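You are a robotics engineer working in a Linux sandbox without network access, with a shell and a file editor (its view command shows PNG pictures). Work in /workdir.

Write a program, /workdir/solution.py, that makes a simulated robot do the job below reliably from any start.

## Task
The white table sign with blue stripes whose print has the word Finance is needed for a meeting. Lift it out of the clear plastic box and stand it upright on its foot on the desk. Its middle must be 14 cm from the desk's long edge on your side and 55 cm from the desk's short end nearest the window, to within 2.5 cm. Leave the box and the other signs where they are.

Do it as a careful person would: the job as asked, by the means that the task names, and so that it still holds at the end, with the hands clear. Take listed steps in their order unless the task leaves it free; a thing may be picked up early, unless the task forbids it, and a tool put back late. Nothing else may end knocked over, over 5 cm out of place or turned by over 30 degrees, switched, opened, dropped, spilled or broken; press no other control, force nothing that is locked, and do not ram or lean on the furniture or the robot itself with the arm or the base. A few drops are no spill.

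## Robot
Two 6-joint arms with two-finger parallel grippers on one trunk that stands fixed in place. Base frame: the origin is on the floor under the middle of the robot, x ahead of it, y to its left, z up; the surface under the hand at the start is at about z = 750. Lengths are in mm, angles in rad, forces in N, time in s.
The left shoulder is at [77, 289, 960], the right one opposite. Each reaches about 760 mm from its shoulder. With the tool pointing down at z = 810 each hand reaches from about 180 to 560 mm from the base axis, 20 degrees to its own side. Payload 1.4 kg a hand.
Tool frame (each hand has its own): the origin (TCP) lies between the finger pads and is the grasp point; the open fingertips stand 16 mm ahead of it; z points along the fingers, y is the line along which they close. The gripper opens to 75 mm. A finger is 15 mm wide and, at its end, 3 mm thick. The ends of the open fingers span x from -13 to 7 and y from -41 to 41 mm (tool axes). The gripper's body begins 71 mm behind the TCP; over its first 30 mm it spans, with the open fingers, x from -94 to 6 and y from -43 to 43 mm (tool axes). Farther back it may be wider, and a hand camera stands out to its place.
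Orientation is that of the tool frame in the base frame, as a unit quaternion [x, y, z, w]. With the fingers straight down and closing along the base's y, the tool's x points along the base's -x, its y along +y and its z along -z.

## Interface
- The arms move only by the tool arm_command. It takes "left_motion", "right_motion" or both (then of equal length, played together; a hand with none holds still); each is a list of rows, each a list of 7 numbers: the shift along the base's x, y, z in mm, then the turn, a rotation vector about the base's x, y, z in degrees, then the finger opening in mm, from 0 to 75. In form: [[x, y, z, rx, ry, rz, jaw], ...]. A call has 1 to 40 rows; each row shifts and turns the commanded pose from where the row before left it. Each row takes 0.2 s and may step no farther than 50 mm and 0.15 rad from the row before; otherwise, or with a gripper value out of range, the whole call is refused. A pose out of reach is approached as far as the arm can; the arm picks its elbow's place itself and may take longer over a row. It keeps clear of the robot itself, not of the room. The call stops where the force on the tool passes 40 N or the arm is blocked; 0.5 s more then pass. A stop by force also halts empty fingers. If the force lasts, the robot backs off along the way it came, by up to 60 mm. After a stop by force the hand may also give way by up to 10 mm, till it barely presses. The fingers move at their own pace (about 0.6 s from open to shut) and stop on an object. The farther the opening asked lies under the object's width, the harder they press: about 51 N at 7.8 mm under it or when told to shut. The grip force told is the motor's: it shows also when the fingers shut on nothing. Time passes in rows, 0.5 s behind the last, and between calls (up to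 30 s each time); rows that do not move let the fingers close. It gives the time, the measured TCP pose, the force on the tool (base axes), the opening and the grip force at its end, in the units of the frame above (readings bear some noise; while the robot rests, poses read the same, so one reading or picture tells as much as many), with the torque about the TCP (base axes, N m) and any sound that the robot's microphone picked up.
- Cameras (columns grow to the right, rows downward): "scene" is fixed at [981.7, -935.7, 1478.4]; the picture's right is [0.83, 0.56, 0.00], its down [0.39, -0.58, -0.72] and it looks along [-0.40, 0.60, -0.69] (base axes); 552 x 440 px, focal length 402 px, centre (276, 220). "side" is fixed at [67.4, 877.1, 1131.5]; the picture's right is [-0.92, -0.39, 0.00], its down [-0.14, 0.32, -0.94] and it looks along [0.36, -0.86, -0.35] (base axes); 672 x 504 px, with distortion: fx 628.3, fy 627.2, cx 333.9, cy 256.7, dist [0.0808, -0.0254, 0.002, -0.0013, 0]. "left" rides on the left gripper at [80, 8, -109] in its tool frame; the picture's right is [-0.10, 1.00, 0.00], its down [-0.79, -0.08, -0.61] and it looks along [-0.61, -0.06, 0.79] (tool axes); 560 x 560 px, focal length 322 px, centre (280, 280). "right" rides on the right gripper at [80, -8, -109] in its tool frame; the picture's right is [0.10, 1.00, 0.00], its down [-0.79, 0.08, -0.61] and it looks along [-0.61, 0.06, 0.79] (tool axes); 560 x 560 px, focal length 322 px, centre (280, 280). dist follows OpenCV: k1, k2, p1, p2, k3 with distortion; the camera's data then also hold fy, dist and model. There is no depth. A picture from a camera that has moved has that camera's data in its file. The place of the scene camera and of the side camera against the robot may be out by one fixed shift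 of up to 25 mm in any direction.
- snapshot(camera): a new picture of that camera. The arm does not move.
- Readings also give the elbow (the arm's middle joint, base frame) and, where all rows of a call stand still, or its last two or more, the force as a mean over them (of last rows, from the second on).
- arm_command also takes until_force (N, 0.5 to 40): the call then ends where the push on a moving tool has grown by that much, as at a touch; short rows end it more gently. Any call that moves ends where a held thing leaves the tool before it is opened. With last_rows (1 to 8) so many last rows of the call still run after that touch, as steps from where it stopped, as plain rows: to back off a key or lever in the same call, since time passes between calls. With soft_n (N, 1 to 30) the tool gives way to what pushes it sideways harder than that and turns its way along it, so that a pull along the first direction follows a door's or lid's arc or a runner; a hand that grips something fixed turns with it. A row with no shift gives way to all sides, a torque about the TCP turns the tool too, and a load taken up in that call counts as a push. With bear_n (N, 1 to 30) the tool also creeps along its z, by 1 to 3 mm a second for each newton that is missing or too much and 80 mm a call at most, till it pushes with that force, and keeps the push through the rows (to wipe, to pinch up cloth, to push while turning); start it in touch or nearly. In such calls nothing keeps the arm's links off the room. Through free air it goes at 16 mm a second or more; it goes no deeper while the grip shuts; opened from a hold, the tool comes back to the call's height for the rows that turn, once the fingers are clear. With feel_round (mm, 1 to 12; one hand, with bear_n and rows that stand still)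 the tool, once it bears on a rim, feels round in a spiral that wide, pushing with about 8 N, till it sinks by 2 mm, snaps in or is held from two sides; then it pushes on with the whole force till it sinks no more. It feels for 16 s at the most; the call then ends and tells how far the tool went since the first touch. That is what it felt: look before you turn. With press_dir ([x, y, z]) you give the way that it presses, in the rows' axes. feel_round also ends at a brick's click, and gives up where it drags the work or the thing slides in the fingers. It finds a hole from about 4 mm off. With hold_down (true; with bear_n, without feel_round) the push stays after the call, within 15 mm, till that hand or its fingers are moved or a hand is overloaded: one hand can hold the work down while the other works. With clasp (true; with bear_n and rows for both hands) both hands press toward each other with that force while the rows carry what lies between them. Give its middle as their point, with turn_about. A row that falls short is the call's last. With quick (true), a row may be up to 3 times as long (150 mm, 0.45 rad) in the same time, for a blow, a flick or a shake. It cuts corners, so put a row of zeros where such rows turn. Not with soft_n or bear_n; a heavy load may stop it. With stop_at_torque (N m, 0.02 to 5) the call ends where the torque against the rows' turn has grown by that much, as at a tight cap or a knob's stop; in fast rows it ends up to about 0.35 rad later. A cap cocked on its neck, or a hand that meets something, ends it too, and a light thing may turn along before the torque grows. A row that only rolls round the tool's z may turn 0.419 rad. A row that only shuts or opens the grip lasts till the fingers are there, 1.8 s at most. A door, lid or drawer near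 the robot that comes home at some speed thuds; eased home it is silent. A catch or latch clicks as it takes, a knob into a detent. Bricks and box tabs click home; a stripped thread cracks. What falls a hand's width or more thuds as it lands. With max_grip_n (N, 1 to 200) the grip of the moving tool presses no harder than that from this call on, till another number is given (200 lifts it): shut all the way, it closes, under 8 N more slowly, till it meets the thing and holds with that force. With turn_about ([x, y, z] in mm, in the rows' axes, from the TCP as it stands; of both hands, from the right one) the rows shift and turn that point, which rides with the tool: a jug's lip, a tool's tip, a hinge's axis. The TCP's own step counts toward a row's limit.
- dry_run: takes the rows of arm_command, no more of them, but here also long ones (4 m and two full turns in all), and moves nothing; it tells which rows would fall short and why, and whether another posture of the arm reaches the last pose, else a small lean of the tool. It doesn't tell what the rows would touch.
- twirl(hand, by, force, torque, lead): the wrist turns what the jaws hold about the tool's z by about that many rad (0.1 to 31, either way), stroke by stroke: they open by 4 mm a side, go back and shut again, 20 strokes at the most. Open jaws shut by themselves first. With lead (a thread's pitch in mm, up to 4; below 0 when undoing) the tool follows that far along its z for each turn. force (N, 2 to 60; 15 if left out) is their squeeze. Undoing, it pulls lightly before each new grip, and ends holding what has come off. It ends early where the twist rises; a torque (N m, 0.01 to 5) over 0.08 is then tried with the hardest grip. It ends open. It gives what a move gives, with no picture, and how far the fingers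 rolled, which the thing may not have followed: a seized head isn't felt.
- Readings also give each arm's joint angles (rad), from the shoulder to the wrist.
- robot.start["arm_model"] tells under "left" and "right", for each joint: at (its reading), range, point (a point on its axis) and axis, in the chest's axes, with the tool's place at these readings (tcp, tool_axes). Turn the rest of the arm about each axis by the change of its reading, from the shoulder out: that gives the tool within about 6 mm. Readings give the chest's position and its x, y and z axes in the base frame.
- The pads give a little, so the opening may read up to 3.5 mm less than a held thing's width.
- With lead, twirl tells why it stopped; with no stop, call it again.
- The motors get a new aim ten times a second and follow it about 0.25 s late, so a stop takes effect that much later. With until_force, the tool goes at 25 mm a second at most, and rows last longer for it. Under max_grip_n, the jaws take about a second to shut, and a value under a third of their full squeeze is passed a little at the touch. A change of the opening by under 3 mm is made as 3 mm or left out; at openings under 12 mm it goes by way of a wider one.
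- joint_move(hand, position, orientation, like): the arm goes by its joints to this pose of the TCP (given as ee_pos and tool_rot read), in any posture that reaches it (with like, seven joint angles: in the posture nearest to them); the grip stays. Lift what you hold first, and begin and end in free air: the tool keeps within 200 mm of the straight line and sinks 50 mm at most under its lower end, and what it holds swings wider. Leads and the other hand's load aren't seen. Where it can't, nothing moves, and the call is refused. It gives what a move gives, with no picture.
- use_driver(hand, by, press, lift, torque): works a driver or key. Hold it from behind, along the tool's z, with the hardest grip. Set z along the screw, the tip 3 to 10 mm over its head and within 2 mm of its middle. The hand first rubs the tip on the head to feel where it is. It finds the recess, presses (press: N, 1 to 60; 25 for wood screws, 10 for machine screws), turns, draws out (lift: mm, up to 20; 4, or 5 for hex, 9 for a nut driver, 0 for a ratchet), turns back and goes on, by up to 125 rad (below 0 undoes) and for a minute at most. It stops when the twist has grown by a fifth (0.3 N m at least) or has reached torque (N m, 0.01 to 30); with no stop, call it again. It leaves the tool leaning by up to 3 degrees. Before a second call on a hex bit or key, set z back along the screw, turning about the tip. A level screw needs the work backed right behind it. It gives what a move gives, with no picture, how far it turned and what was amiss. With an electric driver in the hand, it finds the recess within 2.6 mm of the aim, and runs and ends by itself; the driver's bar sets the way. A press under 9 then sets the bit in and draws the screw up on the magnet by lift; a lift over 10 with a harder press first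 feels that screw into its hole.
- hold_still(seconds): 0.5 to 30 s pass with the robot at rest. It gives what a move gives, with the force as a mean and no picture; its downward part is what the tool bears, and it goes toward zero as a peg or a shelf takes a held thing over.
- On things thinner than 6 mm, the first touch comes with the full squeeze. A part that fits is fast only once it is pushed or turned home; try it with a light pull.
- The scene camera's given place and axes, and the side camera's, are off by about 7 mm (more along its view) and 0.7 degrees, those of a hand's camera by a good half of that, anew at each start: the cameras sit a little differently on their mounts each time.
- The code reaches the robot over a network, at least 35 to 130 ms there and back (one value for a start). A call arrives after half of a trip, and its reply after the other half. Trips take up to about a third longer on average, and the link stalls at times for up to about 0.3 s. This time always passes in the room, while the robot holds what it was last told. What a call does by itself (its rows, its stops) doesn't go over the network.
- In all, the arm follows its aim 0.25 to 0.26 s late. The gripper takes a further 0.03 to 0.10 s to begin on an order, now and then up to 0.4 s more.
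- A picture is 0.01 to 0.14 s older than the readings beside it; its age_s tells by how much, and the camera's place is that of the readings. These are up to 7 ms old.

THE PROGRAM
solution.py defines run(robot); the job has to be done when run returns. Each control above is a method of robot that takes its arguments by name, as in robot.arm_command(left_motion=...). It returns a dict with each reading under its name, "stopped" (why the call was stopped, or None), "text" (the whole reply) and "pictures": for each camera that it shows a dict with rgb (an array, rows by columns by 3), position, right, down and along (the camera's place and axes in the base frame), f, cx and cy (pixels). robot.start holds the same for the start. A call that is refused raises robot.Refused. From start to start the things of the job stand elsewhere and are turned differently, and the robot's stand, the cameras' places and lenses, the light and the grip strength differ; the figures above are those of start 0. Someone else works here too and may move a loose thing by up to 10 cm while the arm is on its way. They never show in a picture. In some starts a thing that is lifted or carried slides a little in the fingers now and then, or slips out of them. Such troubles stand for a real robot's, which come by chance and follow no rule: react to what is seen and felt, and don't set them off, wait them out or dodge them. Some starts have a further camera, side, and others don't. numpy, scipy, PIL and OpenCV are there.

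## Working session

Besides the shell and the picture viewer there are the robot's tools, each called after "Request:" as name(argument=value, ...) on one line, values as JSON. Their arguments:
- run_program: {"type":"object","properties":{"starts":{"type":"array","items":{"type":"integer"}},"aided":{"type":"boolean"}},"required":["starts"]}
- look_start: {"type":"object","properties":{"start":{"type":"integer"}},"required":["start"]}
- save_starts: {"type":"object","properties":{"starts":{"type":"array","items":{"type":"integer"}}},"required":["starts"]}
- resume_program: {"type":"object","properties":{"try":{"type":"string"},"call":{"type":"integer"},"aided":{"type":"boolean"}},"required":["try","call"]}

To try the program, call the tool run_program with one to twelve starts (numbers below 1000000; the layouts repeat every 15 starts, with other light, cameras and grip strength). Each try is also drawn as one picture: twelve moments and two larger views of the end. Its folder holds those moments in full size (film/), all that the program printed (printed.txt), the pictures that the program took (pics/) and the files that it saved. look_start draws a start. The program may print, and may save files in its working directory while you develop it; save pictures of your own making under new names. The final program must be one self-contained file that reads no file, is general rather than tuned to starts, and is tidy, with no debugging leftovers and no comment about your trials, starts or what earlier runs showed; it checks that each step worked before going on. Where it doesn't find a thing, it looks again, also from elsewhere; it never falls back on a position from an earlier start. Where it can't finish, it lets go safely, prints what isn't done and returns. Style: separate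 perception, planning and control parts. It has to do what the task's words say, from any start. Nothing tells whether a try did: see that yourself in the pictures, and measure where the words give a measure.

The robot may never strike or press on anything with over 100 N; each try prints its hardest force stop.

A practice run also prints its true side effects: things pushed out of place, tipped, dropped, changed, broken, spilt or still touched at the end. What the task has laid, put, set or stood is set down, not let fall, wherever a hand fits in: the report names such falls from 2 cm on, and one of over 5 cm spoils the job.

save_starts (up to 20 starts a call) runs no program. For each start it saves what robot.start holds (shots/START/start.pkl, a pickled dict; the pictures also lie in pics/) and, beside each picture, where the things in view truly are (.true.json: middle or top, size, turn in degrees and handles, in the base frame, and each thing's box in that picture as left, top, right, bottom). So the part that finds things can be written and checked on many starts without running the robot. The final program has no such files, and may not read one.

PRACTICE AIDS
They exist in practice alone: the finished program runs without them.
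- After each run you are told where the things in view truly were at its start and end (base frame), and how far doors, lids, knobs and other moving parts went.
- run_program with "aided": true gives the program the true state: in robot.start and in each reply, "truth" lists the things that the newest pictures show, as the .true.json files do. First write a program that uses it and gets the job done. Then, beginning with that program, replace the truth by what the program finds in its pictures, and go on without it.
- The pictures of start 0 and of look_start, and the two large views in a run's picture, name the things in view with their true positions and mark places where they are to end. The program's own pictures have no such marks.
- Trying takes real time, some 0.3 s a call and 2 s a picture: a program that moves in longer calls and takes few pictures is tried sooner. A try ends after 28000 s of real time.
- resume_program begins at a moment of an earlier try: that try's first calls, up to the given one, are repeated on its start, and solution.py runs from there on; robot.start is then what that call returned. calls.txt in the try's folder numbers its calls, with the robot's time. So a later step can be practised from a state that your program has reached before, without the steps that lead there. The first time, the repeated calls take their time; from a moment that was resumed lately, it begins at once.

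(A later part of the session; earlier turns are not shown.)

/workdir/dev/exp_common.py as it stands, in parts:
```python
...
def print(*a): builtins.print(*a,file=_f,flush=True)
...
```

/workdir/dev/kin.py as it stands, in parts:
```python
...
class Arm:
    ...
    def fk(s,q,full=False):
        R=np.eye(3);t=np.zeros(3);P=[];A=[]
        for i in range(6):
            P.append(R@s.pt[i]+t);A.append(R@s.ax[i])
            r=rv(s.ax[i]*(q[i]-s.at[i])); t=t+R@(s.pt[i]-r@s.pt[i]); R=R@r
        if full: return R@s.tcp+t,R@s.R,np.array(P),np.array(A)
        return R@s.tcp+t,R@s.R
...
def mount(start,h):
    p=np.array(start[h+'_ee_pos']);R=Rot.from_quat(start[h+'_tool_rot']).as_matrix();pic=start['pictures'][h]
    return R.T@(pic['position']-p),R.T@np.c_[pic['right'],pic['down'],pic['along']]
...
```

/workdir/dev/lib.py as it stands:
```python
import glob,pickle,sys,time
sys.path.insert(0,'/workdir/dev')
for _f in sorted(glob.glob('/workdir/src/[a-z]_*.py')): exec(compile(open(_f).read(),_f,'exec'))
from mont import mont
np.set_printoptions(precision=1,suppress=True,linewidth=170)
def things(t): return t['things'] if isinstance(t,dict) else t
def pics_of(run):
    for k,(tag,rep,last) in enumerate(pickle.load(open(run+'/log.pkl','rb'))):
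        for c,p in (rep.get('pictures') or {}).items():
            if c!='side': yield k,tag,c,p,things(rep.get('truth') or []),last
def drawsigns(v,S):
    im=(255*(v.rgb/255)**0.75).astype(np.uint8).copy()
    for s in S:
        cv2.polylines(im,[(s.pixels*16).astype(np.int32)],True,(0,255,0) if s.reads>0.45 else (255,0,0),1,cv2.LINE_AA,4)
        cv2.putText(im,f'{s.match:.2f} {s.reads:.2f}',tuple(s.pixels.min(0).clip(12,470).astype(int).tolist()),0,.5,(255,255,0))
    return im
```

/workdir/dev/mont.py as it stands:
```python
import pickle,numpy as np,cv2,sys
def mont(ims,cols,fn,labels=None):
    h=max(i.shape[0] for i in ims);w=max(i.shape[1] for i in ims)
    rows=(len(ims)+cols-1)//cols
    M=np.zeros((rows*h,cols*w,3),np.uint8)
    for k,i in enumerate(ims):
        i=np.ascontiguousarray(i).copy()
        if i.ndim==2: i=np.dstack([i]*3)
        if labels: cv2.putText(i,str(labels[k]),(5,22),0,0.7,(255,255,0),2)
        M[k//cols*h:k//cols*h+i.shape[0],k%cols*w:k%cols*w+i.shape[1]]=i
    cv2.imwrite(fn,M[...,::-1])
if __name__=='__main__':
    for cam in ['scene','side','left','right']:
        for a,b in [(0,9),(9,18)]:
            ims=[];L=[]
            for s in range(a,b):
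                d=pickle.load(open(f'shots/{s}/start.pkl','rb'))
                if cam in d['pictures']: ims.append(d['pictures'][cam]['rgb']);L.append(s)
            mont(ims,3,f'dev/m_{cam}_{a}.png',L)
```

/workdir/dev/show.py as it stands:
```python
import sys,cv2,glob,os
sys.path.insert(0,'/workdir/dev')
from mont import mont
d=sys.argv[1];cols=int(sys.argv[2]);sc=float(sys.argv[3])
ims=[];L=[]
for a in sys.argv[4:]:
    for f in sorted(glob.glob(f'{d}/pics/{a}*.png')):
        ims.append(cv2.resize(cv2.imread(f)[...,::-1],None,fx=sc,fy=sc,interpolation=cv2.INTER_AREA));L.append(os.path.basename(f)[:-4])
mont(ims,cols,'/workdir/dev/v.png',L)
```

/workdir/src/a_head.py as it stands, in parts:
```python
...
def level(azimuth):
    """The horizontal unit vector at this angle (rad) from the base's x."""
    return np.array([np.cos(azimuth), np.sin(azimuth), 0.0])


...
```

View /workdir/start0/pics/000_scene.png

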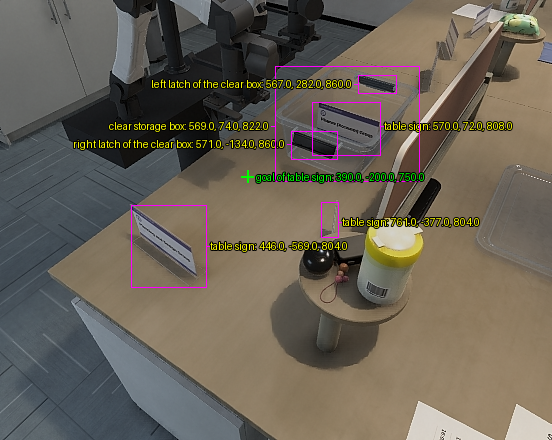

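```bash
cd /workdir && ls runs/005_start6 runs/005_start6/pics && python3 dev/show.py runs/005_start1 4 0.75 0 && cat runs/005_start1/dbg.txt | head -60 | cut -c1-220
```

```text
runs/005_start6:
calls.txt
dbg.txt
film
film.png
log.pkl
pics
printed.txt
solution.py

runs/005_start6/pics:
000_left.json
000_left.png
000_right.json
000_right.png
000_scene.json
000_scene.png
000_side.json
000_side.png
003_left.json
003_left.png
004_right.json
004_right.png
007_left.json
007_left.png
008_right.json
008_right.png
013_left.json
013_left.png
025_left.json
025_left.png
026_right.json
026_right.png
038_right.json
038_right.png
039_left.json
039_left.png
047_right.json
047_right.png
048_scene.json
048_scene.png
up left t 1.2 tgt [ 315.6  533.8 1030. ] err [ 1.  -0.2 -7.6] [-0.3  0.9 -0. ] F [1.1, 0.4, -1.9] w 75.0 0.0 None []
up right t 1.2 tgt [ 309.2 -122.8 1030. ] err [-0.3 -0.5 -4.6] [-0.2  0.9 -0.2] F [-0.1, -0.5, -4.5] w 75.0 0.1 None []
survey left t 3.6 tgt [ 380  400 1070] err [-3.2  2.   1.4] [-0.6  0.3  0.6] F [-1.1, 1.0, -2.3] w 75.0 0.0 None []
survey right t 3.6 tgt [ 380 -180 1080] err [-1.7  1.   5.2] [ 0.7 -0.7 -0.1] F [-3.8, -0.4, -4.7] w 75.0 0.1 None []
SIGN  t 3.6 [520.0, 238.0, 808.0] 0.0 0 [754.0, 861.0] | intool [-73.2 -51.4 329.8] 75.0 0.0 None
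view2 left t 8.6 tgt [430. 368. 980.] err [ 1.3 -1.4 10.3] [-0.1 -1.7 -0.7] F [-1.7, 0.1, 0.5] w 75.0 0.0 None []
view2 right t 8.6 tgt [ 230. -590. 1020.] err [ 2.2  2.1 -0.7] [ 0.3 -0.5  1. ] F [-2.1, 4.2, -3.3] w 75.0 0.1 None []
rback right t 12.0 tgt [ 270 -520 1020] err [-0.8 -2.8 -1.5] [-0.2  0.8 -1.3] F [1.7, -2.1, 0.0] w 75.0 0.1 None []
rback right t 14.2 tgt [ 300 -380 1020] err [ 0.1 -3.6  0.6] [-0.  -0.4 -0.1] F [2.7, -2.1, 0.4] w 75.0 0.0 None []
SIGN look t 14.2 [520.0, 238.0, 808.0] 0.0 0 [754.0, 861.0] | intool [-62.7 -55.3 224.8] 75.0 0.0 None
pre left t 16.2 tgt [452. 238. 916.] err [ 3.4  1.  -0.5] [-0.2  0.1 -0.1] F [-1.5, 1.4, 1.0] w 60.0 0.0 None []
SIGN pre t 16.2 [520.0, 238.0, 808.0] 0.0 0 [754.0, 861.0] | intool [  8.6  -0.5 125.1] 60.0 0.0 None
down left t 18.9 tgt [462. 238. 816.] err [ 0.2 -0.4  2.8] [-0.2  0.2 -0.1] F [-1.0, 0.1, 3.0] w 60.0 0.1 None []
down left t 19.9 tgt [462. 238. 816.] err [0.1 1.2 0.8] [ 0.3 -0.   0.3] F [2.8, -0.3, 3.4] w 60.0 0.1 None []
SIGN down t 19.9 [520.0, 238.0, 808.0] 0.0 0 [754.0, 861.0] | intool [-42.4  -1.6  40.4] 60.0 0.1 None
close left t 21.7 pos [462.3 238.  817. ] F [0.9, 0.4, 5.2] T [-0.19, 0.2, -0.03] w 3.6 58.1 None ['left_mean force: [0.44, 0.32, 4.63]', 'right_mean force: [2.22, -1.23, 1.49]']
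SIGN close t 21.7 [521.0, 239.0, 808.0] -3.0 1 [754.0, 862.0] | intool [-42.8   0.9  41.2] 3.6 58.1 None
lift left t 22.7 tgt [462.2 238.  840. ] err [ -8.4   1.1 -16.5] [0.3 1.9 0. ] F [-0.2, 0.6, -4.6] w 3.6 57.8 None []
SIGN lift t 22.7 [512.0, 240.0, 812.0] -4.0 2 [754.0, 869.0] | intool [-42.4   0.7  41.5] 3.6 57.8 None
lift left t 24.1 tgt [462.1 238.  863. ] err [-4.4  0.7 -3.7] [0.4 1.6 0.1] F [4.7, -0.8, -3.4] w 3.6 58.5 None []
SIGN lift t 24.1 [515.0, 239.0, 847.0] -4.0 2 [790.0, 904.0] | intool [-41.    0.1  41.9] 3.6 58.5 None
lift left t 25.1 tgt [462. 238. 886.] err [ 1.6  0.5 -1. ] [-0.1 -0.4  0.2] F [1.1, -0.8, -3.6] w 3.6 57.9 None []
SIGN lift t 25.1 [521.0, 238.0, 874.0] -4.0 1 [820.0, 929.0] | intool [-40.4  -0.7  42.2] 3.6 57.9 None
lift left t 26.3 tgt [459.7 238.3 918.3] err [ 0.4 -0.3 -1. ] [ 0.1 -0.  -0. ] F [0.1, 0.2, -3.4] w 3.6 57.9 None []
SIGN lift t 26.3 [518.0, 239.0, 906.0] -4.0 1 [852.0, 960.0] | intool [-40.7   0.8  42.7] 3.6 57.9 None
lift left t 27.5 tgt [455.9 238.2 951.7] err [ 1.9  0.4 -0.4] [-0.   0.4  0. ] F [0.5, 0.1, -3.5] w 3.6 57.8 None []
SIGN lift t 27.5 [515.0, 239.0, 934.0] -4.0 5 [871.0, 997.0] | intool [-37.2   0.3  46.8] 3.6 57.8 None
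lift left t 28.7 tgt [452. 238. 985.] err [ 0.4 -1.2  0.2] [ 0.1 -0.3 -0.2] F [0.5, 0.8, -4.5] w 3.6 58.0 None []
SIGN lift t 28.7 [510.0, 237.0, 968.0] -4.0 5 [906.0, 1030.0] | intool [-37.1   0.4  47.3] 3.6 58.0 None
rback right t 30.3 tgt [ 260 -450 1000] err [0.3 2.  3.2] [-0.6 -0.5  0.6] F [0.0, 1.5, 0.0] w 75.0 0.1 None []
carry left t 32.3 tgt [391.2 143.3 987.7] err [2.6 0.1 6.1] [-0.6 -0.6  0.4] F [4.0, -1.5, -2.1] w 3.6 57.8 None []
SIGN carry t 32.3 [449.0, 126.0, 977.0] -23.0 4 [916.0, 1038.0] | intool [-37.    2.3  47.5] 3.6 57.8 None
carry left t 34.3 tgt [330.  50. 990.] err [-2.7  5.4  0.9] [-0.2  0.1  0.3] F [-2.4, 2.3, -2.2] w 3.6 57.9 None []
SIGN carry t 34.3 [373.0, 24.0, 968.0] -43.0 9 [898.0, 1038.0] | intool [-32.    5.1  50.5] 3.6 57.9 None
carry left t 36.1 tgt [301.1 -24.2 985.5] err [-0.4 -0.1 -0.1] [ 0.3 -0.1 -0.6] F [0.7, 1.8, -1.6] w 3.6 57.3 None []
SIGN carry t 36.1 [343.0, -59.0, 960.0] -51.0 10 [890.0, 1031.0] | intool [-29.9   7.   51.9] 3.6 57.3 None
carry left t 38.0 tgt [ 274.9 -103.8  980. ] err [ 3.7 -0.4  1.3] [-0.4 -0.2 -0. ] F [-2.1, 6.6, -4.5] w 3.6 57.4 None []
SIGN carry t 38.0 [318.0, -141.0, 955.0] -57.0 10 [885.0, 1026.0] | intool [-28.1   9.2  52.2] 3.6 57.4 None
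lower left t 39.4 tgt [ 287.4 -120.7  934.9] err [-0.5 -0.6  3.7] [-0.2 -0.  -0. ] F [-0.5, -0.1, 0.7] w 3.6 58.0 None []
SIGN lower t 39.4 [327.0, -158.0, 912.0] -57.0 10 [842.0, 983.0] | intool [-28.1   9.9  52.7] 3.6 58.0 None
lower left t 40.8 tgt [ 296.1 -137.3  888.4] err [-2.2  0.8 -1. ] [ 0.2  0.  -0. ] F [-2.3, 4.5, -0.3] w 3.6 58.3 None []
SIGN lower t 40.8 [334.0, -172.0, 861.0] -57.0 10 [789.0, 932.0] | intool [-27.9  10.4  51.7] 3.6 58.3 None
lower left t 42.0 tgt [ 304.9 -153.8  842. ] err [ 0.5 -1.6  4.1] [-0.5 -0.3 -0. ] F [-3.0, 5.4, 0.2] w 3.6 57.8 None []
SIGN lower t 42.0 [345.0, -191.0, 820.0] -57.0 9 [750.0, 889.0] | intool [-27.4  10.   51.6] 3.6 57.8 None
set left t 43.0 pos [ 307.3 -159.2  843.7] F [-2.4, 4.7, -0.3] T [-0.07, 0.01, 0.0] w 3.6 58.0 None []
SIGN set t 43.0 [347.0, -195.0, 818.0] -57.0 8 [750.0, 887.0] | intool [-27.   10.1  51.8] 3.6 58.0 None
open left t 44.8 pos [ 308.2 -161.1  845. ] F [-1.1, 2.4, 1.0] T [-0.02, 0.02, 0.01] w 50.1 0.1 None ['left_mean force: [-1.36, 2.17, 0.99]', 'right_mean force: [0.26, 0.52, 0.68]']
SIGN open t 44.8 [344.0, -195.0, 804.0] -55.0 0 [750.0, 857.0] | intool [-14.2   8.2  62. ] 50.1 0.1 None
away left t 46.4 tgt [ 293.2 -161.1  975. ] err [  1.7   2.7 -10.1] [1.3 0.4 0.1] F [-0.4, 0.5, -2.6] w 50.1 0.0 None []
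SIGN away t 46.4 [344.0, -195.0, 804.0] -55.0 0 [750.0, 857.0] | intool [ 40.5  15.4 166.6] 50.1 0.0 None
GOAL [ 340. -200.  750.]
SIGN end t 46.4 [344.0, -195.0, 804.0] -55.0 0 [750.0, 857.0] | intool [ 40.5  15.4 166.6] 50.1 0.0 None
```

View /workdir/dev/v.png

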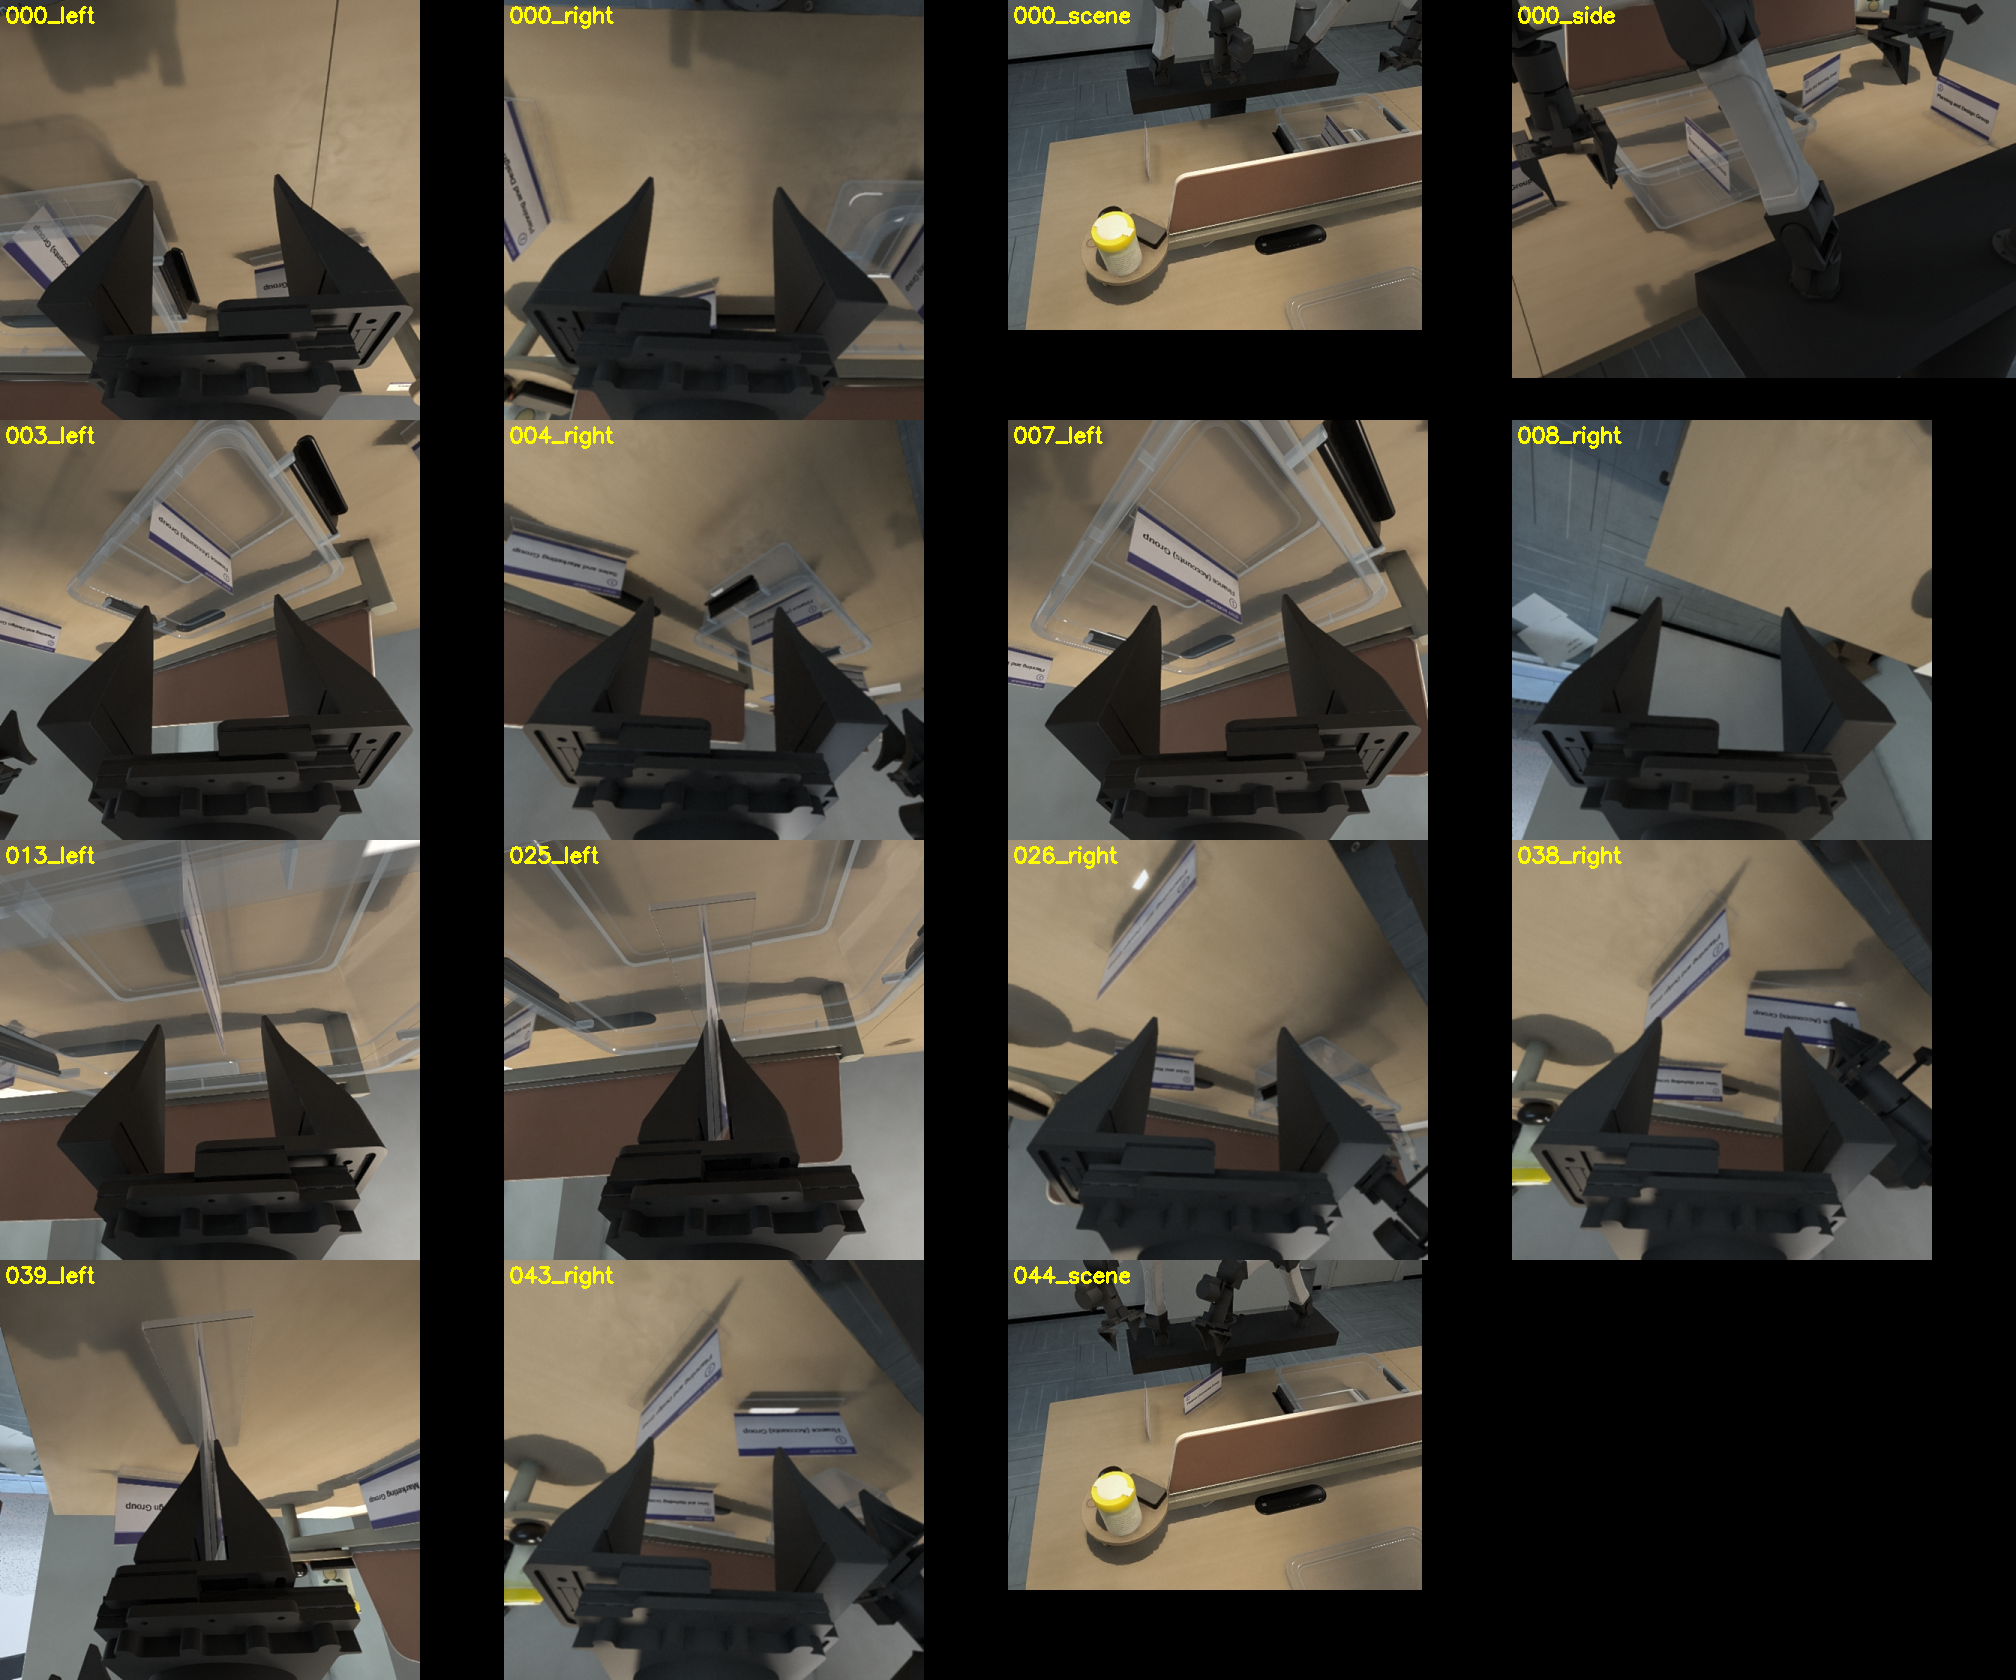

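```bash
cd /workdir && cat > dev/lay.py <<'E'
from lib import *
import json
for s in range(15):
    f=glob.glob(f'/workdir/shots/{s}/pics/*scene.true.json') or glob.glob(f'/workdir/shots/{s}/*scene.true.json')
    T={}
    L=[]
    for g in glob.glob(f'/workdir/shots/{s}/**/*.true.json',recursive=True):
        for t in things(json.load(open(g))):
            T[(t['name'],tuple(t.get('centre',t.get('top',[0]))))]=t
    T=list(T.values())
    desk=[t for t in T if t['name']=='right desk']
    box=[t for t in T if t['name']=='clear storage box'][0]
    goal=np.array(desk[0]['top'])+[-150,-70,0] if desk else None
    st=pickle.load(open(f'/workdir/shots/{s}/start.pkl','rb'))
    print(s,'goal',goal,'box',box['centre'],box['yaw'],[(t['centre'][:2],t['yaw']) for t in T if t['name']=='table sign'],'L',np.array(st['left_ee_pos']).round(),'R',np.array(st['right_ee_pos']).round(),'scene',np.array(st['pictures']['scene']['position']).round())
m=st['arm_model']['right']
for k in m: print(k,m[k])
print(set(t['name'] for t in T))
print([t for t in T if 'latch' in t['name'] or 'box' in t['name']])
E
cd dev && python3 lay.py
```

```text
0 goal [ 390. -200.  750.] box [569.0, 74.0, 822.0] -89.0 [([570.0, 72.0], 0.0), ([446.0, -569.0], 174.0), ([761.0, -377.0], -67.0)] L [314. 117. 949.] R [ 386. -262.  949.] scene [ 982. -936. 1478.]
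1 goal [ 340. -200.  750.] box [519.0, 240.0, 822.0] -89.0 [([520.0, 238.0], 0.0), ([600.0, 650.0], -76.0), ([396.0, -403.0], 174.0)] L [316. 534. 951.] R [ 309. -123.  985.] scene [1287. -384. 1598.]
2 goal [ 390. -150.  750.] box [472.0, 221.0, 822.0] -89.0 [([473.0, 219.0], 0.0), ([349.0, -421.0], 174.0), ([650.0, 700.0], -76.0)] L [309. 546. 951.] R [262. -82. 988.] scene [1160. -134. 1802.]
3 goal [ 340. -150.  750.] box [519.0, 328.0, 822.0] -89.0 [([520.0, 326.0], 0.0), ([396.0, -315.0], 174.0), ([600.0, 700.0], -76.0)] L [276. 573. 951.] R [268. -52. 994.] scene [1330. -263. 1558.]
4 goal [ 440. -250.  750.] box [619.0, 244.0, 822.0] -89.0 [([620.0, 242.0], 0.0), ([496.0, -399.0], 174.0), ([700.0, 600.0], -76.0)] L [328. 522. 950.] R [ 346. -187.  949.] scene [1024. -775. 1731.]
5 goal [ 390. -200.  750.] box [569.0, 132.0, 822.0] -89.0 [([570.0, 130.0], 0.0), ([446.0, -511.0], 174.0)] L [275. 449. 977.] R [ 332. -213.  949.] scene [ 1082. -1023.  1892.]
6 goal [ 340. -250.  750.] box [519.0, 214.0, 822.0] -89.0 [([520.0, 212.0], 0.0), ([396.0, -429.0], 174.0), ([600.0, 600.0], -76.0)] L [270. 456. 969.] R [ 291. -164.  979.] scene [ 912. -941. 1561.]
7 goal [ 390. -150.  750.] box [521.0, 221.0, 822.0] -89.0 [([522.0, 219.0], 0.0), ([398.0, -421.0], 174.0), ([713.0, -230.0], -67.0)] L [250. 479. 976.] R [ 312. -116.  950.] scene [1102. -738. 2054.]
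8 goal [ 390. -200.  750.] box [569.0, 238.0, 822.0] -89.0 [([570.0, 236.0], 0.0), ([650.0, 650.0], -76.0), ([446.0, -405.0], 174.0)] L [317. 532. 950.] R [260. -77. 986.] scene [1222.  -98. 1782.]
9 goal [ 340. -150.  750.] box [519.0, 340.0, 822.0] -89.0 [([520.0, 338.0], 0.0), ([396.0, -303.0], 174.0)] L [370. 320. 949.] R [269. -48. 949.] scene [ 936. -715. 1663.]
10 goal [ 340. -250.  750.] box [519.0, 73.0, 822.0] -89.0 [([520.0, 71.0], 0.0), ([600.0, 600.0], -76.0), ([396.0, -570.0], 174.0)] L [293. 421. 947.] R [ 314. -238. 1022.] scene [ 640. -783. 1823.]
11 goal [ 340. -200.  750.] box [519.0, 95.0, 822.0] -89.0 [([520.0, 93.0], 0.0), ([600.0, 650.0], -76.0), ([396.0, -548.0], 174.0), ([711.0, -357.0], -67.0)] L [353. 491. 950.] R [ 337. -204.  949.] scene [ 631. -742. 1822.]
12 goal [ 390. -150.  750.] box [569.0, 185.0, 822.0] -89.0 [([570.0, 183.0], 0.0), ([650.0, 700.0], -76.0), ([446.0, -458.0], 174.0)] L [319. 535. 950.] R [ 317. -103.  986.] scene [ 112.  761. 2081.]
13 goal [ 390. -250.  750.] box [569.0, 197.0, 822.0] -89.0 [([570.0, 195.0], 0.0), ([446.0, -446.0], 174.0)] L [273. 452. 986.] R [ 301. -142. 1021.] scene [ 906. -862. 1682.]
14 goal [ 440. -250.  750.] box [619.0, 217.0, 822.0] -89.0 [([620.0, 215.0], 0.0), ([496.0, -426.0], 174.0), ([700.0, 600.0], -76.0)] L [334. 515. 950.] R [ 346. -184.  949.] scene [ 609. -972. 1696.]
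at [0.33702, 0.31521, 0.0, 1.58424, 1.25454, 1.56329, 0.33353]
range [[-2.58309, 3.01942], [-1.53589, 2.05949], [0.0, 0.0], [0.03491, 3.05433], [-1.53589, 1.53589], [0.03491, 3.10669], [-2.05949, 2.05949]]
point [[60.0, -300.0, -40.9], [78.9, -293.4, 0.0], [78.9, -293.4, 0.0], [156.1, -266.3, 251.0], [393.2, -183.2, 228.7], [429.6, -170.5, 154.2], [391.8, -183.4, 119.4]]
axis [[0.0, 0.0, 1.0], [-0.3307, 0.9437, 0.0], [0.0, 0.0, 0.0], [-0.3307, 0.9437, 0.0], [-0.3307, 0.9437, 0.0], [-0.9437, -0.3307, 0.0124], [-0.0142, 0.0029, -0.9999]]
slides [False, False, False, False, False, False, False]
tcp [346.0, -183.2, -10.9]
tool_axes [[-0.9999, -0.0035, 0.0142], [-0.0035, 1.0, 0.003], [-0.0142, 0.0029, -0.9999]]
{'right desk', 'right latch of the clear box', 'table sign', 'clear storage box', 'left latch of the clear box'}
[{'name': 'left latch of the clear box', 'centre': [617.0, 425.0, 860.0], 'handles': [[617.0, 423.0, 848.0]], 'moves': 'turns', 'axis': [-1.0, -0.01, 0.0], 'pivot': [617.0, 419.0, 874.0], 'now': 158.0, 'shut_open': [0.0, 158.0], 'box': [215, 378, 261, 442]}, {'name': 'right latch of the clear box', 'centre': [621.0, 9.0, 860.0], 'handles': [[621.0, 11.0, 848.0]], 'moves': 'turns', 'axis': [1.0, 0.01, 0.0], 'pivot': [621.0, 15.0, 874.0], 'now': 158.0, 'shut_open': [0.0, 158.0]}, {'name': 'clear storage box', 'centre': [619.0, 217.0, 822.0], 'size': [413.0, 295.0, 145.0], 'yaw': -89.0, 'tilt': 0, 'foot_top_z': [750.0, 895.0], 'box': [0, 294, 232, 498]}]
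```

```bash
cd /workdir && cat dev/slides.py; for r in runs/005_start2 runs/005_start6 runs/005_start8 runs/006_start6; do echo $r; grep SIGN $r/dbg.txt | cut -c6-150 | awk 'NR>3'; done
```

```text
import sys,re,glob,numpy as np
for d in sys.argv[1:]:
    prev=None;tc=None;out=[]
    for l in open(d+'/dbg.txt'):
        if not l.startswith('SIGN'): continue
        m=re.match(r'SIGN (\w*) t ([\d.]+) \[(.*?)\] (\S+) (\S+) \[(.*?)\] \| intool \[(.*?)\] (\S+) (.*)',l)
        tag,t,c,yaw,tilt,ft,it,w,st=m.groups(); it=np.array(it.split(),float); t=float(t)
        if tag=='close': tc=t;prev=it;out.append(f'| close@{t} y{it[1]}');continue
        if tag in('lift','carry','lower') and prev is not None:
            if np.linalg.norm((it-prev)[[0,2]])>3.5 or not 3<float(w)<4.2: out.append(f'{tag}+{t-tc:.1f}s foot{ft.split(",")[0]} d{np.round(it-prev)} w{w} tilt{tilt}')
            prev=it
    print(d,*out,sep='\n   ')
runs/005_start2
down t 20.2 [473.0, 219.0, 808.0] 0.0 0 [754.0, 861.0] | intool [-42.9   1.3  40.2] 60.0 0.1 None
close t 21.8 [474.0, 222.0, 809.0] 4.0 3 [754.0, 864.0] | intool [-42.8   4.8  40.1] 3.7 54.5 None
lift t 22.8 [465.0, 225.0, 812.0] 4.0 3 [754.0, 871.0] | intool [-41.5   5.3  41.1] 3.7 54.8 None
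lift t 24.0 [469.0, 224.0, 849.0] 4.0 3 [790.0, 907.0] | intool [-42.1   4.7  40.7] 3.7 55.3 None
lift t 25.0 [475.0, 224.0, 876.0] 4.0 2 [820.0, 931.0] | intool [-41.7   4.8  41.4] 3.7 54.9 None
lift t 25.9 [470.0, 225.0, 909.0] 4.0 2 [854.0, 965.0] | intool [-41.    4.5  40.8] 3.7 55.1 None
lift t 27.1 [467.0, 226.0, 939.0] 4.0 2 [883.0, 995.0] | intool [-41.5   6.4  41.1] 3.7 54.6 None
lift t 28.3 [464.0, 224.0, 976.0] 4.0 3 [920.0, 1032.0] | intool [-41.5   6.4  40.3] 3.7 55.0 None
carry t 31.7 [426.0, 126.0, 978.0] -15.0 4 [919.0, 1038.0] | intool [-36.7   7.5  44. ] 3.7 54.6 None
carry t 33.5 [373.0, 26.0, 973.0] -36.0 7 [907.0, 1038.0] | intool [-32.9   8.3  44.8] 3.7 55.0 None
carry t 34.8 [369.0, -32.0, 967.0] -40.0 7 [902.0, 1033.0] | intool [-32.    9.   46.3] 3.7 55.4 None
carry t 36.4 [365.0, -91.0, 960.0] -42.0 6 [896.0, 1025.0] | intool [-31.   10.3  47.5] 3.7 54.7 None
lower t 37.6 [376.0, -107.0, 919.0] -42.0 6 [854.0, 984.0] | intool [-31.2  10.7  47.3] 3.7 54.8 None
lower t 39.0 [383.0, -118.0, 863.0] -42.0 7 [796.0, 930.0] | intool [-30.6  12.5  47.2] 3.7 55.2 None
lower t 40.2 [390.0, -135.0, 805.0] -42.0 2 [750.0, 860.0] | intool [ 3.1 11.1 64.3] 3.7 55.1 None
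set t 41.2 [390.0, -135.0, 805.0] -42.0 2 [750.0, 860.0] | intool [ 3.1 11.2 64.2] 3.7 54.8 None
open t 42.8 [389.0, -136.0, 804.0] -42.0 0 [750.0, 857.0] | intool [-1.4 11.  58.4] 50.3 0.1 None
away t 44.4 [389.0, -136.0, 804.0] -42.0 0 [750.0, 857.0] | intool [ 44.2  20.7 159.2] 50.3 0.0 None
end t 44.4 [389.0, -136.0, 804.0] -42.0 0 [750.0, 857.0] | intool [ 44.2  20.7 159.2] 50.3 0.0 None
runs/005_start6
down t 20.8 [520.0, 212.0, 808.0] 0.0 0 [754.0, 861.0] | intool [-41.4   2.2  38.6] 60.1 0.0 None
close t 22.5 [520.0, 212.0, 808.0] -1.0 0 [754.0, 861.0] | intool [-40.6   1.   38.7] 3.6 56.7 None
lift t 23.5 [508.0, 214.0, 812.0] -1.0 2 [754.0, 870.0] | intool [-39.3  -0.   39.1] 3.6 56.5 None
lift t 24.7 [513.0, 213.0, 848.0] -1.0 2 [791.0, 905.0] | intool [-39.4   0.1  40. ] 3.6 57.1 None
lift t 25.7 [518.0, 212.0, 875.0] -1.0 1 [820.0, 930.0] | intool [-39.2   0.6  40.2] 3.6 56.9 None
lift t 27.0 [516.0, 213.0, 908.0] -1.0 0 [853.0, 962.0] | intool [-39.7   1.2  40.3] 3.6 57.1 None
lift t 28.2 [511.0, 214.0, 941.0] -1.0 0 [887.0, 996.0] | intool [-38.9   1.7  40.2] 3.6 57.3 None
lift t 29.4 [509.0, 213.0, 974.0] -1.0 0 [920.0, 1029.0] | intool [-39.6   1.1  40.7] 3.6 56.9 None
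carry t 33.2 [450.0, 118.0, 985.0] -20.0 0 [931.0, 1039.0] | intool [-39.1   3.1  40. ] 3.6 57.1 None
carry t 35.2 [372.0, 20.0, 978.0] -41.0 1 [923.0, 1033.0] | intool [-36.9   3.2  39.9] 3.6 57.3 None
carry t 37.2 [340.0, -85.0, 972.0] -49.0 1 [917.0, 1027.0] | intool [-35.8   4.   40.9] 3.6 57.1 None
carry t 39.2 [311.0, -193.0, 967.0] -56.0 1 [912.0, 1023.0] | intool [-34.2   5.3  42.5] 3.6 56.7 None
lower t 40.7 [320.0, -211.0, 924.0] -56.0 1 [868.0, 979.0] | intool [-33.8   4.8  42.3] 3.6 57.1 None
lower t 42.1 [330.0, -226.0, 873.0] -56.0 1 [818.0, 929.0] | intool [-32.8   4.9  42.4] 3.6 56.8 None
lower t 43.5 [339.0, -238.0, 823.0] -56.0 2 [766.0, 880.0] | intool [-33.    5.2  42. ] 3.6 57.1 None
set t 44.7 [340.0, -238.0, 819.0] -56.0 2 [762.0, 876.0] | intool [-31.9   5.5  41.9] 3.6 57.6 None
set t 45.5 [342.0, -241.0, 817.0] -56.0 1 [761.0, 873.0] | intool [-32.6   6.   42.5] 3.6 56.7 None
set t 46.4 [342.0, -241.0, 813.0] -56.0 1 [757.0, 869.0] | intool [-32.9   5.9  42.4] 3.6 57.0 None
set t 47.2 [342.0, -241.0, 806.0] -56.0 1 [750.0, 862.0] | intool [-31.9   6.2  42.5] 3.6 57.1 None
open t 48.8 [342.0, -242.0, 804.0] -56.0 0 [750.0, 857.0] | intool [-25.1   6.3  43.5] 50.3 0.2 None
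away t 50.5 [342.0, -242.0, 804.0] -56.0 0 [750.0, 857.0] | intool [ 38.8  19.1 149.8] 50.3 0.1 None
end t 50.5 [342.0, -242.0, 804.0] -56.0 0 [750.0, 857.0] | intool [ 38.8  19.1 149.8] 50.3 0.1 None
runs/005_start8
down t 20.6 [570.0, 236.0, 808.0] 0.0 0 [754.0, 861.0] | intool [-43.    0.3  40.3] 60.1 0.1 None
close t 22.3 [570.0, 235.0, 808.0] 1.0 0 [754.0, 862.0] | intool [-43.3  -1.2  39.9] 3.7 55.2 None
lift t 23.3 [561.0, 236.0, 812.0] 1.0 2 [754.0, 869.0] | intool [-42.6  -1.   40.8] 3.7 55.1 None
lift t 24.5 [565.0, 236.0, 845.0] 1.0 2 [787.0, 903.0] | intool [-41.9  -1.   41.5] 3.7 55.1 None
lift t 25.5 [571.0, 233.0, 876.0] 0.0 0 [822.0, 930.0] | intool [-42.3  -2.7  41. ] 3.7 55.3 None
lift t 26.7 [568.0, 233.0, 909.0] 0.0 0 [855.0, 963.0] | intool [-42.1  -2.8  40.8] 3.7 54.8 None
lift t 27.9 [566.0, 234.0, 941.0] 0.0 0 [887.0, 995.0] | intool [-43.1  -1.4  41.8] 3.7 54.6 None
lift t 29.1 [562.0, 235.0, 979.0] 0.0 0 [924.0, 1033.0] | intool [-43.6  -1.1  41.4] 3.7 54.7 None
carry t 33.0 [474.0, 121.0, 984.0] -19.0 2 [926.0, 1042.0] | intool [-41.4  -4.   44.1] 3.7 55.5 None
carry t 35.2 [372.0, 5.0, 976.0] -40.0 5 [913.0, 1039.0] | intool [-40.   -8.7  48. ] 3.7 54.7 None
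carry t 36.9 [360.0, -74.0, 966.0] -44.0 6 [903.0, 1030.0] | intool [-39.2 -10.9  49.6] 3.7 54.4 None
carry t 38.5 [355.0, -162.0, 963.0] -48.0 5 [900.0, 1026.0] | intool [-39.4 -12.9  51.2] 3.7 54.4 None
lower t 40.0 [364.0, -180.0, 921.0] -48.0 5 [858.0, 984.0] | intool [-38.7 -12.9  51.2] 3.7 54.8 None
lower t 41.4 [372.0, -193.0, 871.0] -48.0 6 [807.0, 934.0] | intool [-38.1 -12.3  50.5] 3.7 55.2 None
lower t 42.8 [378.0, -205.0, 816.0] -48.0 7 [751.0, 881.0] | intool [-37.  -12.9  50.3] 3.7 55.5 None
set t 43.8 [380.0, -207.0, 814.0] -48.0 6 [750.0, 879.0] | intool [-37.  -12.5  50.7] 3.7 54.9 None
open t 45.4 [382.0, -209.0, 804.0] -48.0 0 [750.0, 857.0] | intool [-22.9 -11.9  61.1] 49.6 0.1 None
away t 47.0 [382.0, -209.0, 804.0] -48.0 0 [750.0, 857.0] | intool [ 37.7  -1.9 164.8] 49.6 0.1 None
end t 47.0 [382.0, -209.0, 804.0] -48.0 0 [750.0, 857.0] | intool [ 37.7  -1.9 164.8] 49.6 0.1 None
runs/006_start6
```

```bash
cd /workdir && python3 dev/slides.py runs/004_start* 2>&1 | cut -c1-160; grep -h SIGN runs/006_start6/dbg.txt | head; cat runs/006_start6/dbg.txt | cut -c1-200 | head -30
```

```text
runs/004_start1
   | close@21.4 y4.3
   lift+3.2s foot782.0 d[11. -2. 41.] w5.1 tilt1
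   | close@67.0 y-2.4
   carry+7.8s foot820.0 d[ 8. -2. -4.] w3.6 tilt4
   carry+9.5s foot822.0 d[ 4.  2. -1.] w3.6 tilt3
runs/004_start2
   | close@21.4 y1.9
   lift+5.7s foot732.0 d[ 65.  63. 171.] w0.0 tilt103
runs/004_start3
   | close@21.5 y-0.2
   | close@63.6 y-0.8
runs/004_start4
   | close@22.1 y0.4
   carry+8.9s foot932.0 d[ 3. -2.  3.] w3.6 tilt2
   | close@62.6 y1.3
runs/004_start6
   | close@22.0 y2.3
   lift+2.4s foot759.0 d[ 8. -2. 44.] w3.6 tilt2
   | close@68.4 y1.4
   carry+8.0s foot827.0 d[ 4. -1. -0.] w3.6 tilt2
runs/004_start8
   | close@21.7 y-1.6
   lift+3.0s foot754.0 d[32.  1. 45.] w0.0 tilt0
   | close@32.8 y-0.9
   lift+2.3s foot758.0 d[12. -0. 37.] w3.4 tilt2
   | close@70.5 y2.4
['stopped', 'text', 'time', 'left_ee_pos', 'left_tool_rot', 'left_force', 'left_wrist_torque', 'left_width', 'left_grip_force', 'left_joint angles', 'left_elbow', 'right_ee_pos', 'right_tool_rot', 'ri
lback left t 54.6 tgt [ 300  100 1020] err [ 3.  -1.8  5.1] [ 0.  -0.8  0.2] F [1.1, -3.0, 2.0] w 75.0 0.0 None []
[ 313.9 -260.9  926.3] (array([ 0.1, -0.2,  2.2,  0.8,  1.4, -0.4]), np.float64(0.05225861515657629))
close right t 56.9 tgt [ 313.9 -260.9  926.3] err [ 1.7 -1.4 -0. ] [ 0.8 -0.5  0.3] F [0.2, -0.7, 2.3] w 0.0 43.4 None []
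close right t 57.9 tgt [ 313.9 -260.9  926.3] err [ 0.2  0.1 -1.2] [ 0.1 -0.2 -0.1] F [1.7, -1.2, 1.4] w 0.0 43.3 None []
[ 333.  -248.   891.7] (array([ 0.1, -0.1,  2.3,  0.6,  1.4, -0.3]), np.float64(0.05013207957101409))
close right t 59.1 tgt [ 333.  -248.   891.7] err [-0.8 -1.1  1.1] [-0.4  0.2  0.1] F [-1.5, -2.0, 1.2] w 0.0 43.6 None []
close right t 60.1 tgt [ 333.  -248.   891.7] err [-0.   0.8 -1.2] [-0.1 -0.1 -0.3] F [1.2, -0.7, 1.1] w 0.0 43.6 None []
[ 337.2 -249.2  885.8] (array([ 0.1, -0. ,  2.3,  0.6,  1.2, -0.8]), np.float64(0.0010173797971141068))
close right t 61.9 tgt [ 337.2 -249.2  885.8] err [-2.8  1.6 -3.5] [-0.2  0.4 -0.1] F [-4.1, 1.6, -1.9] w 0.0 43.0 None []
close right t 63.2 tgt [ 337.2 -249.2  885.8] err [-0.5 -0.  -0.2] [-0.2  0.4  0.2] F [1.3, 1.4, 0.0] w 0.0 43.3 None []
[ 333.5 -243.6  885.8] (array([ 0.2, -0.2,  2.4,  0.4,  1.6,  0.1]), np.float64(0.034795909173790954))
close right t 65.7 tgt [ 333.5 -243.6  885.8] err [ 2.7 -0.5  0.5] [ 0.2 -0.3  0.3] F [-1.9, -1.5, -0.9] w 0.0 43.7 None []
close right t 66.8 tgt [ 333.5 -243.6  885.8] err [ 1.8 -0.5  0.7] [ 0.3 -0.2  0.3] F [2.4, -0.3, -0.5] w 0.0 43.8 None []
```

```bash
cd /workdir && ls runs/006_start6/pics | grep png && python3 dev/show.py runs/006_start6 3 0.8 04 05
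```

```text
053_right.png
057_right.png
060_right.png
064_right.png
```

View /workdir/dev/v.png

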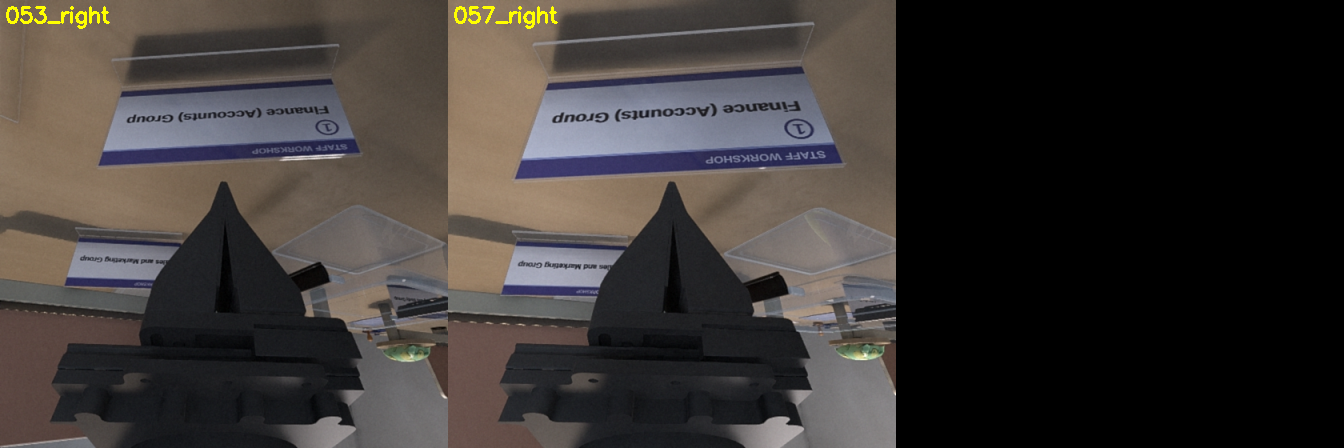

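```bash
cd /workdir/dev && cat > vs.py <<'E'
from lib import *
from kin import *
from scipy.optimize import minimize
st=pickle.load(open('/workdir/shots/0/start.pkl','rb'))
arm=Arm(st,'right'); mp,mR=mount(st,'right')
def margin(p,R,P):
    c=p+R@mp; C=R@mR
    l=(P-c)@C; u=280+322*l[:,0]/np.maximum(l[:,2],1); v=280+322*l[:,1]/np.maximum(l[:,2],1)
    m=np.minimum.reduce([u,560-u,v,385-v,(215+1.3*np.abs(u-280)-v)*0.6])
    return m,c,np.c_[u,v]
rng=np.random.default_rng(0)
for goal in ([340,-150],[390,-200],[440,-250],[340,-250]):
    g=np.array([*goal,750.]); ex=g[0]-140; ey=g[1]-550; u=level(np.radians(-50))
    P=np.array([g+u*100*a+[0,0,h] for a in(-1,1) for h in (0,107)]+[[ex,g[1]-100,750],[ex,ey+150,750],[ex+50,ey,750],[ex+200,ey,750]])
    res=[]
    def f(q):
        p,R=arm.fk(q); m,c,_=margin(p,R,P)
        return -(-np.log(np.exp(-m/10).sum()+1e-300)*10)+ max(0,950-p[2])+max(0,c[2]-1300)+max(0,100-c[0])
    for k in range(12):
        q0=np.array([rng.uniform(-1.2,.5),rng.uniform(-.5,.5),rng.uniform(1,2),rng.uniform(.8,1.4),rng.uniform(1.2,1.9),rng.uniform(-1.5,1.5)])
        r=minimize(f,q0,bounds=arm.rng+[.1,-.1],method='L-BFGS-B',options=dict(maxiter=60))
        res.append((r.fun,r.x))
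    res.sort(key=lambda x:x[0])
    for fun,q in res[:3]:
        p,R=arm.fk(q);m,c,uv=margin(p,R,P)
        print(goal,round(-fun),'q',np.round(q,2).tolist(),'tcp',p,'cam',c,'toolz',np.round(R[:,2],2).tolist(),'toolx',np.round(R[:,0],2).tolist())
    print(margin(*arm.fk(res[0][1]),P)[2].round().tolist())
E
python3 vs.py 2>&1 | grep -v Warn
```

```text
  return -(-np.log(np.exp(-m/10).sum()+1e-300)*10)+ max(0,950-p[2])+max(0,c[2]-1300)+max(0,100-c[0])
  df = [f_eval - f0 for f_eval in f_evals]
[340, -150] -381 q [-1.06, 0.33, 1.79, 0.94, 1.81, -1.32] tcp [ 162.8 -647.9  907.3] cam [ 108.4 -654.4 1030.7] toolz [-0.17, -0.18, -0.97] toolx [-0.95, -0.23, 0.21]
Traceback (most recent call last):
  File "/workdir/dev/vs.py", line 26, in <module>
    print(goal,round(-fun),'q',np.round(q,2).tolist(),'tcp',p,'cam',c,'toolz',np.round(R[:,2],2).tolist(),'toolx',np.round(R[:,0],2).tolist())
               ~~~~~^^^^^^
ValueError: cannot convert float NaN to integer
```

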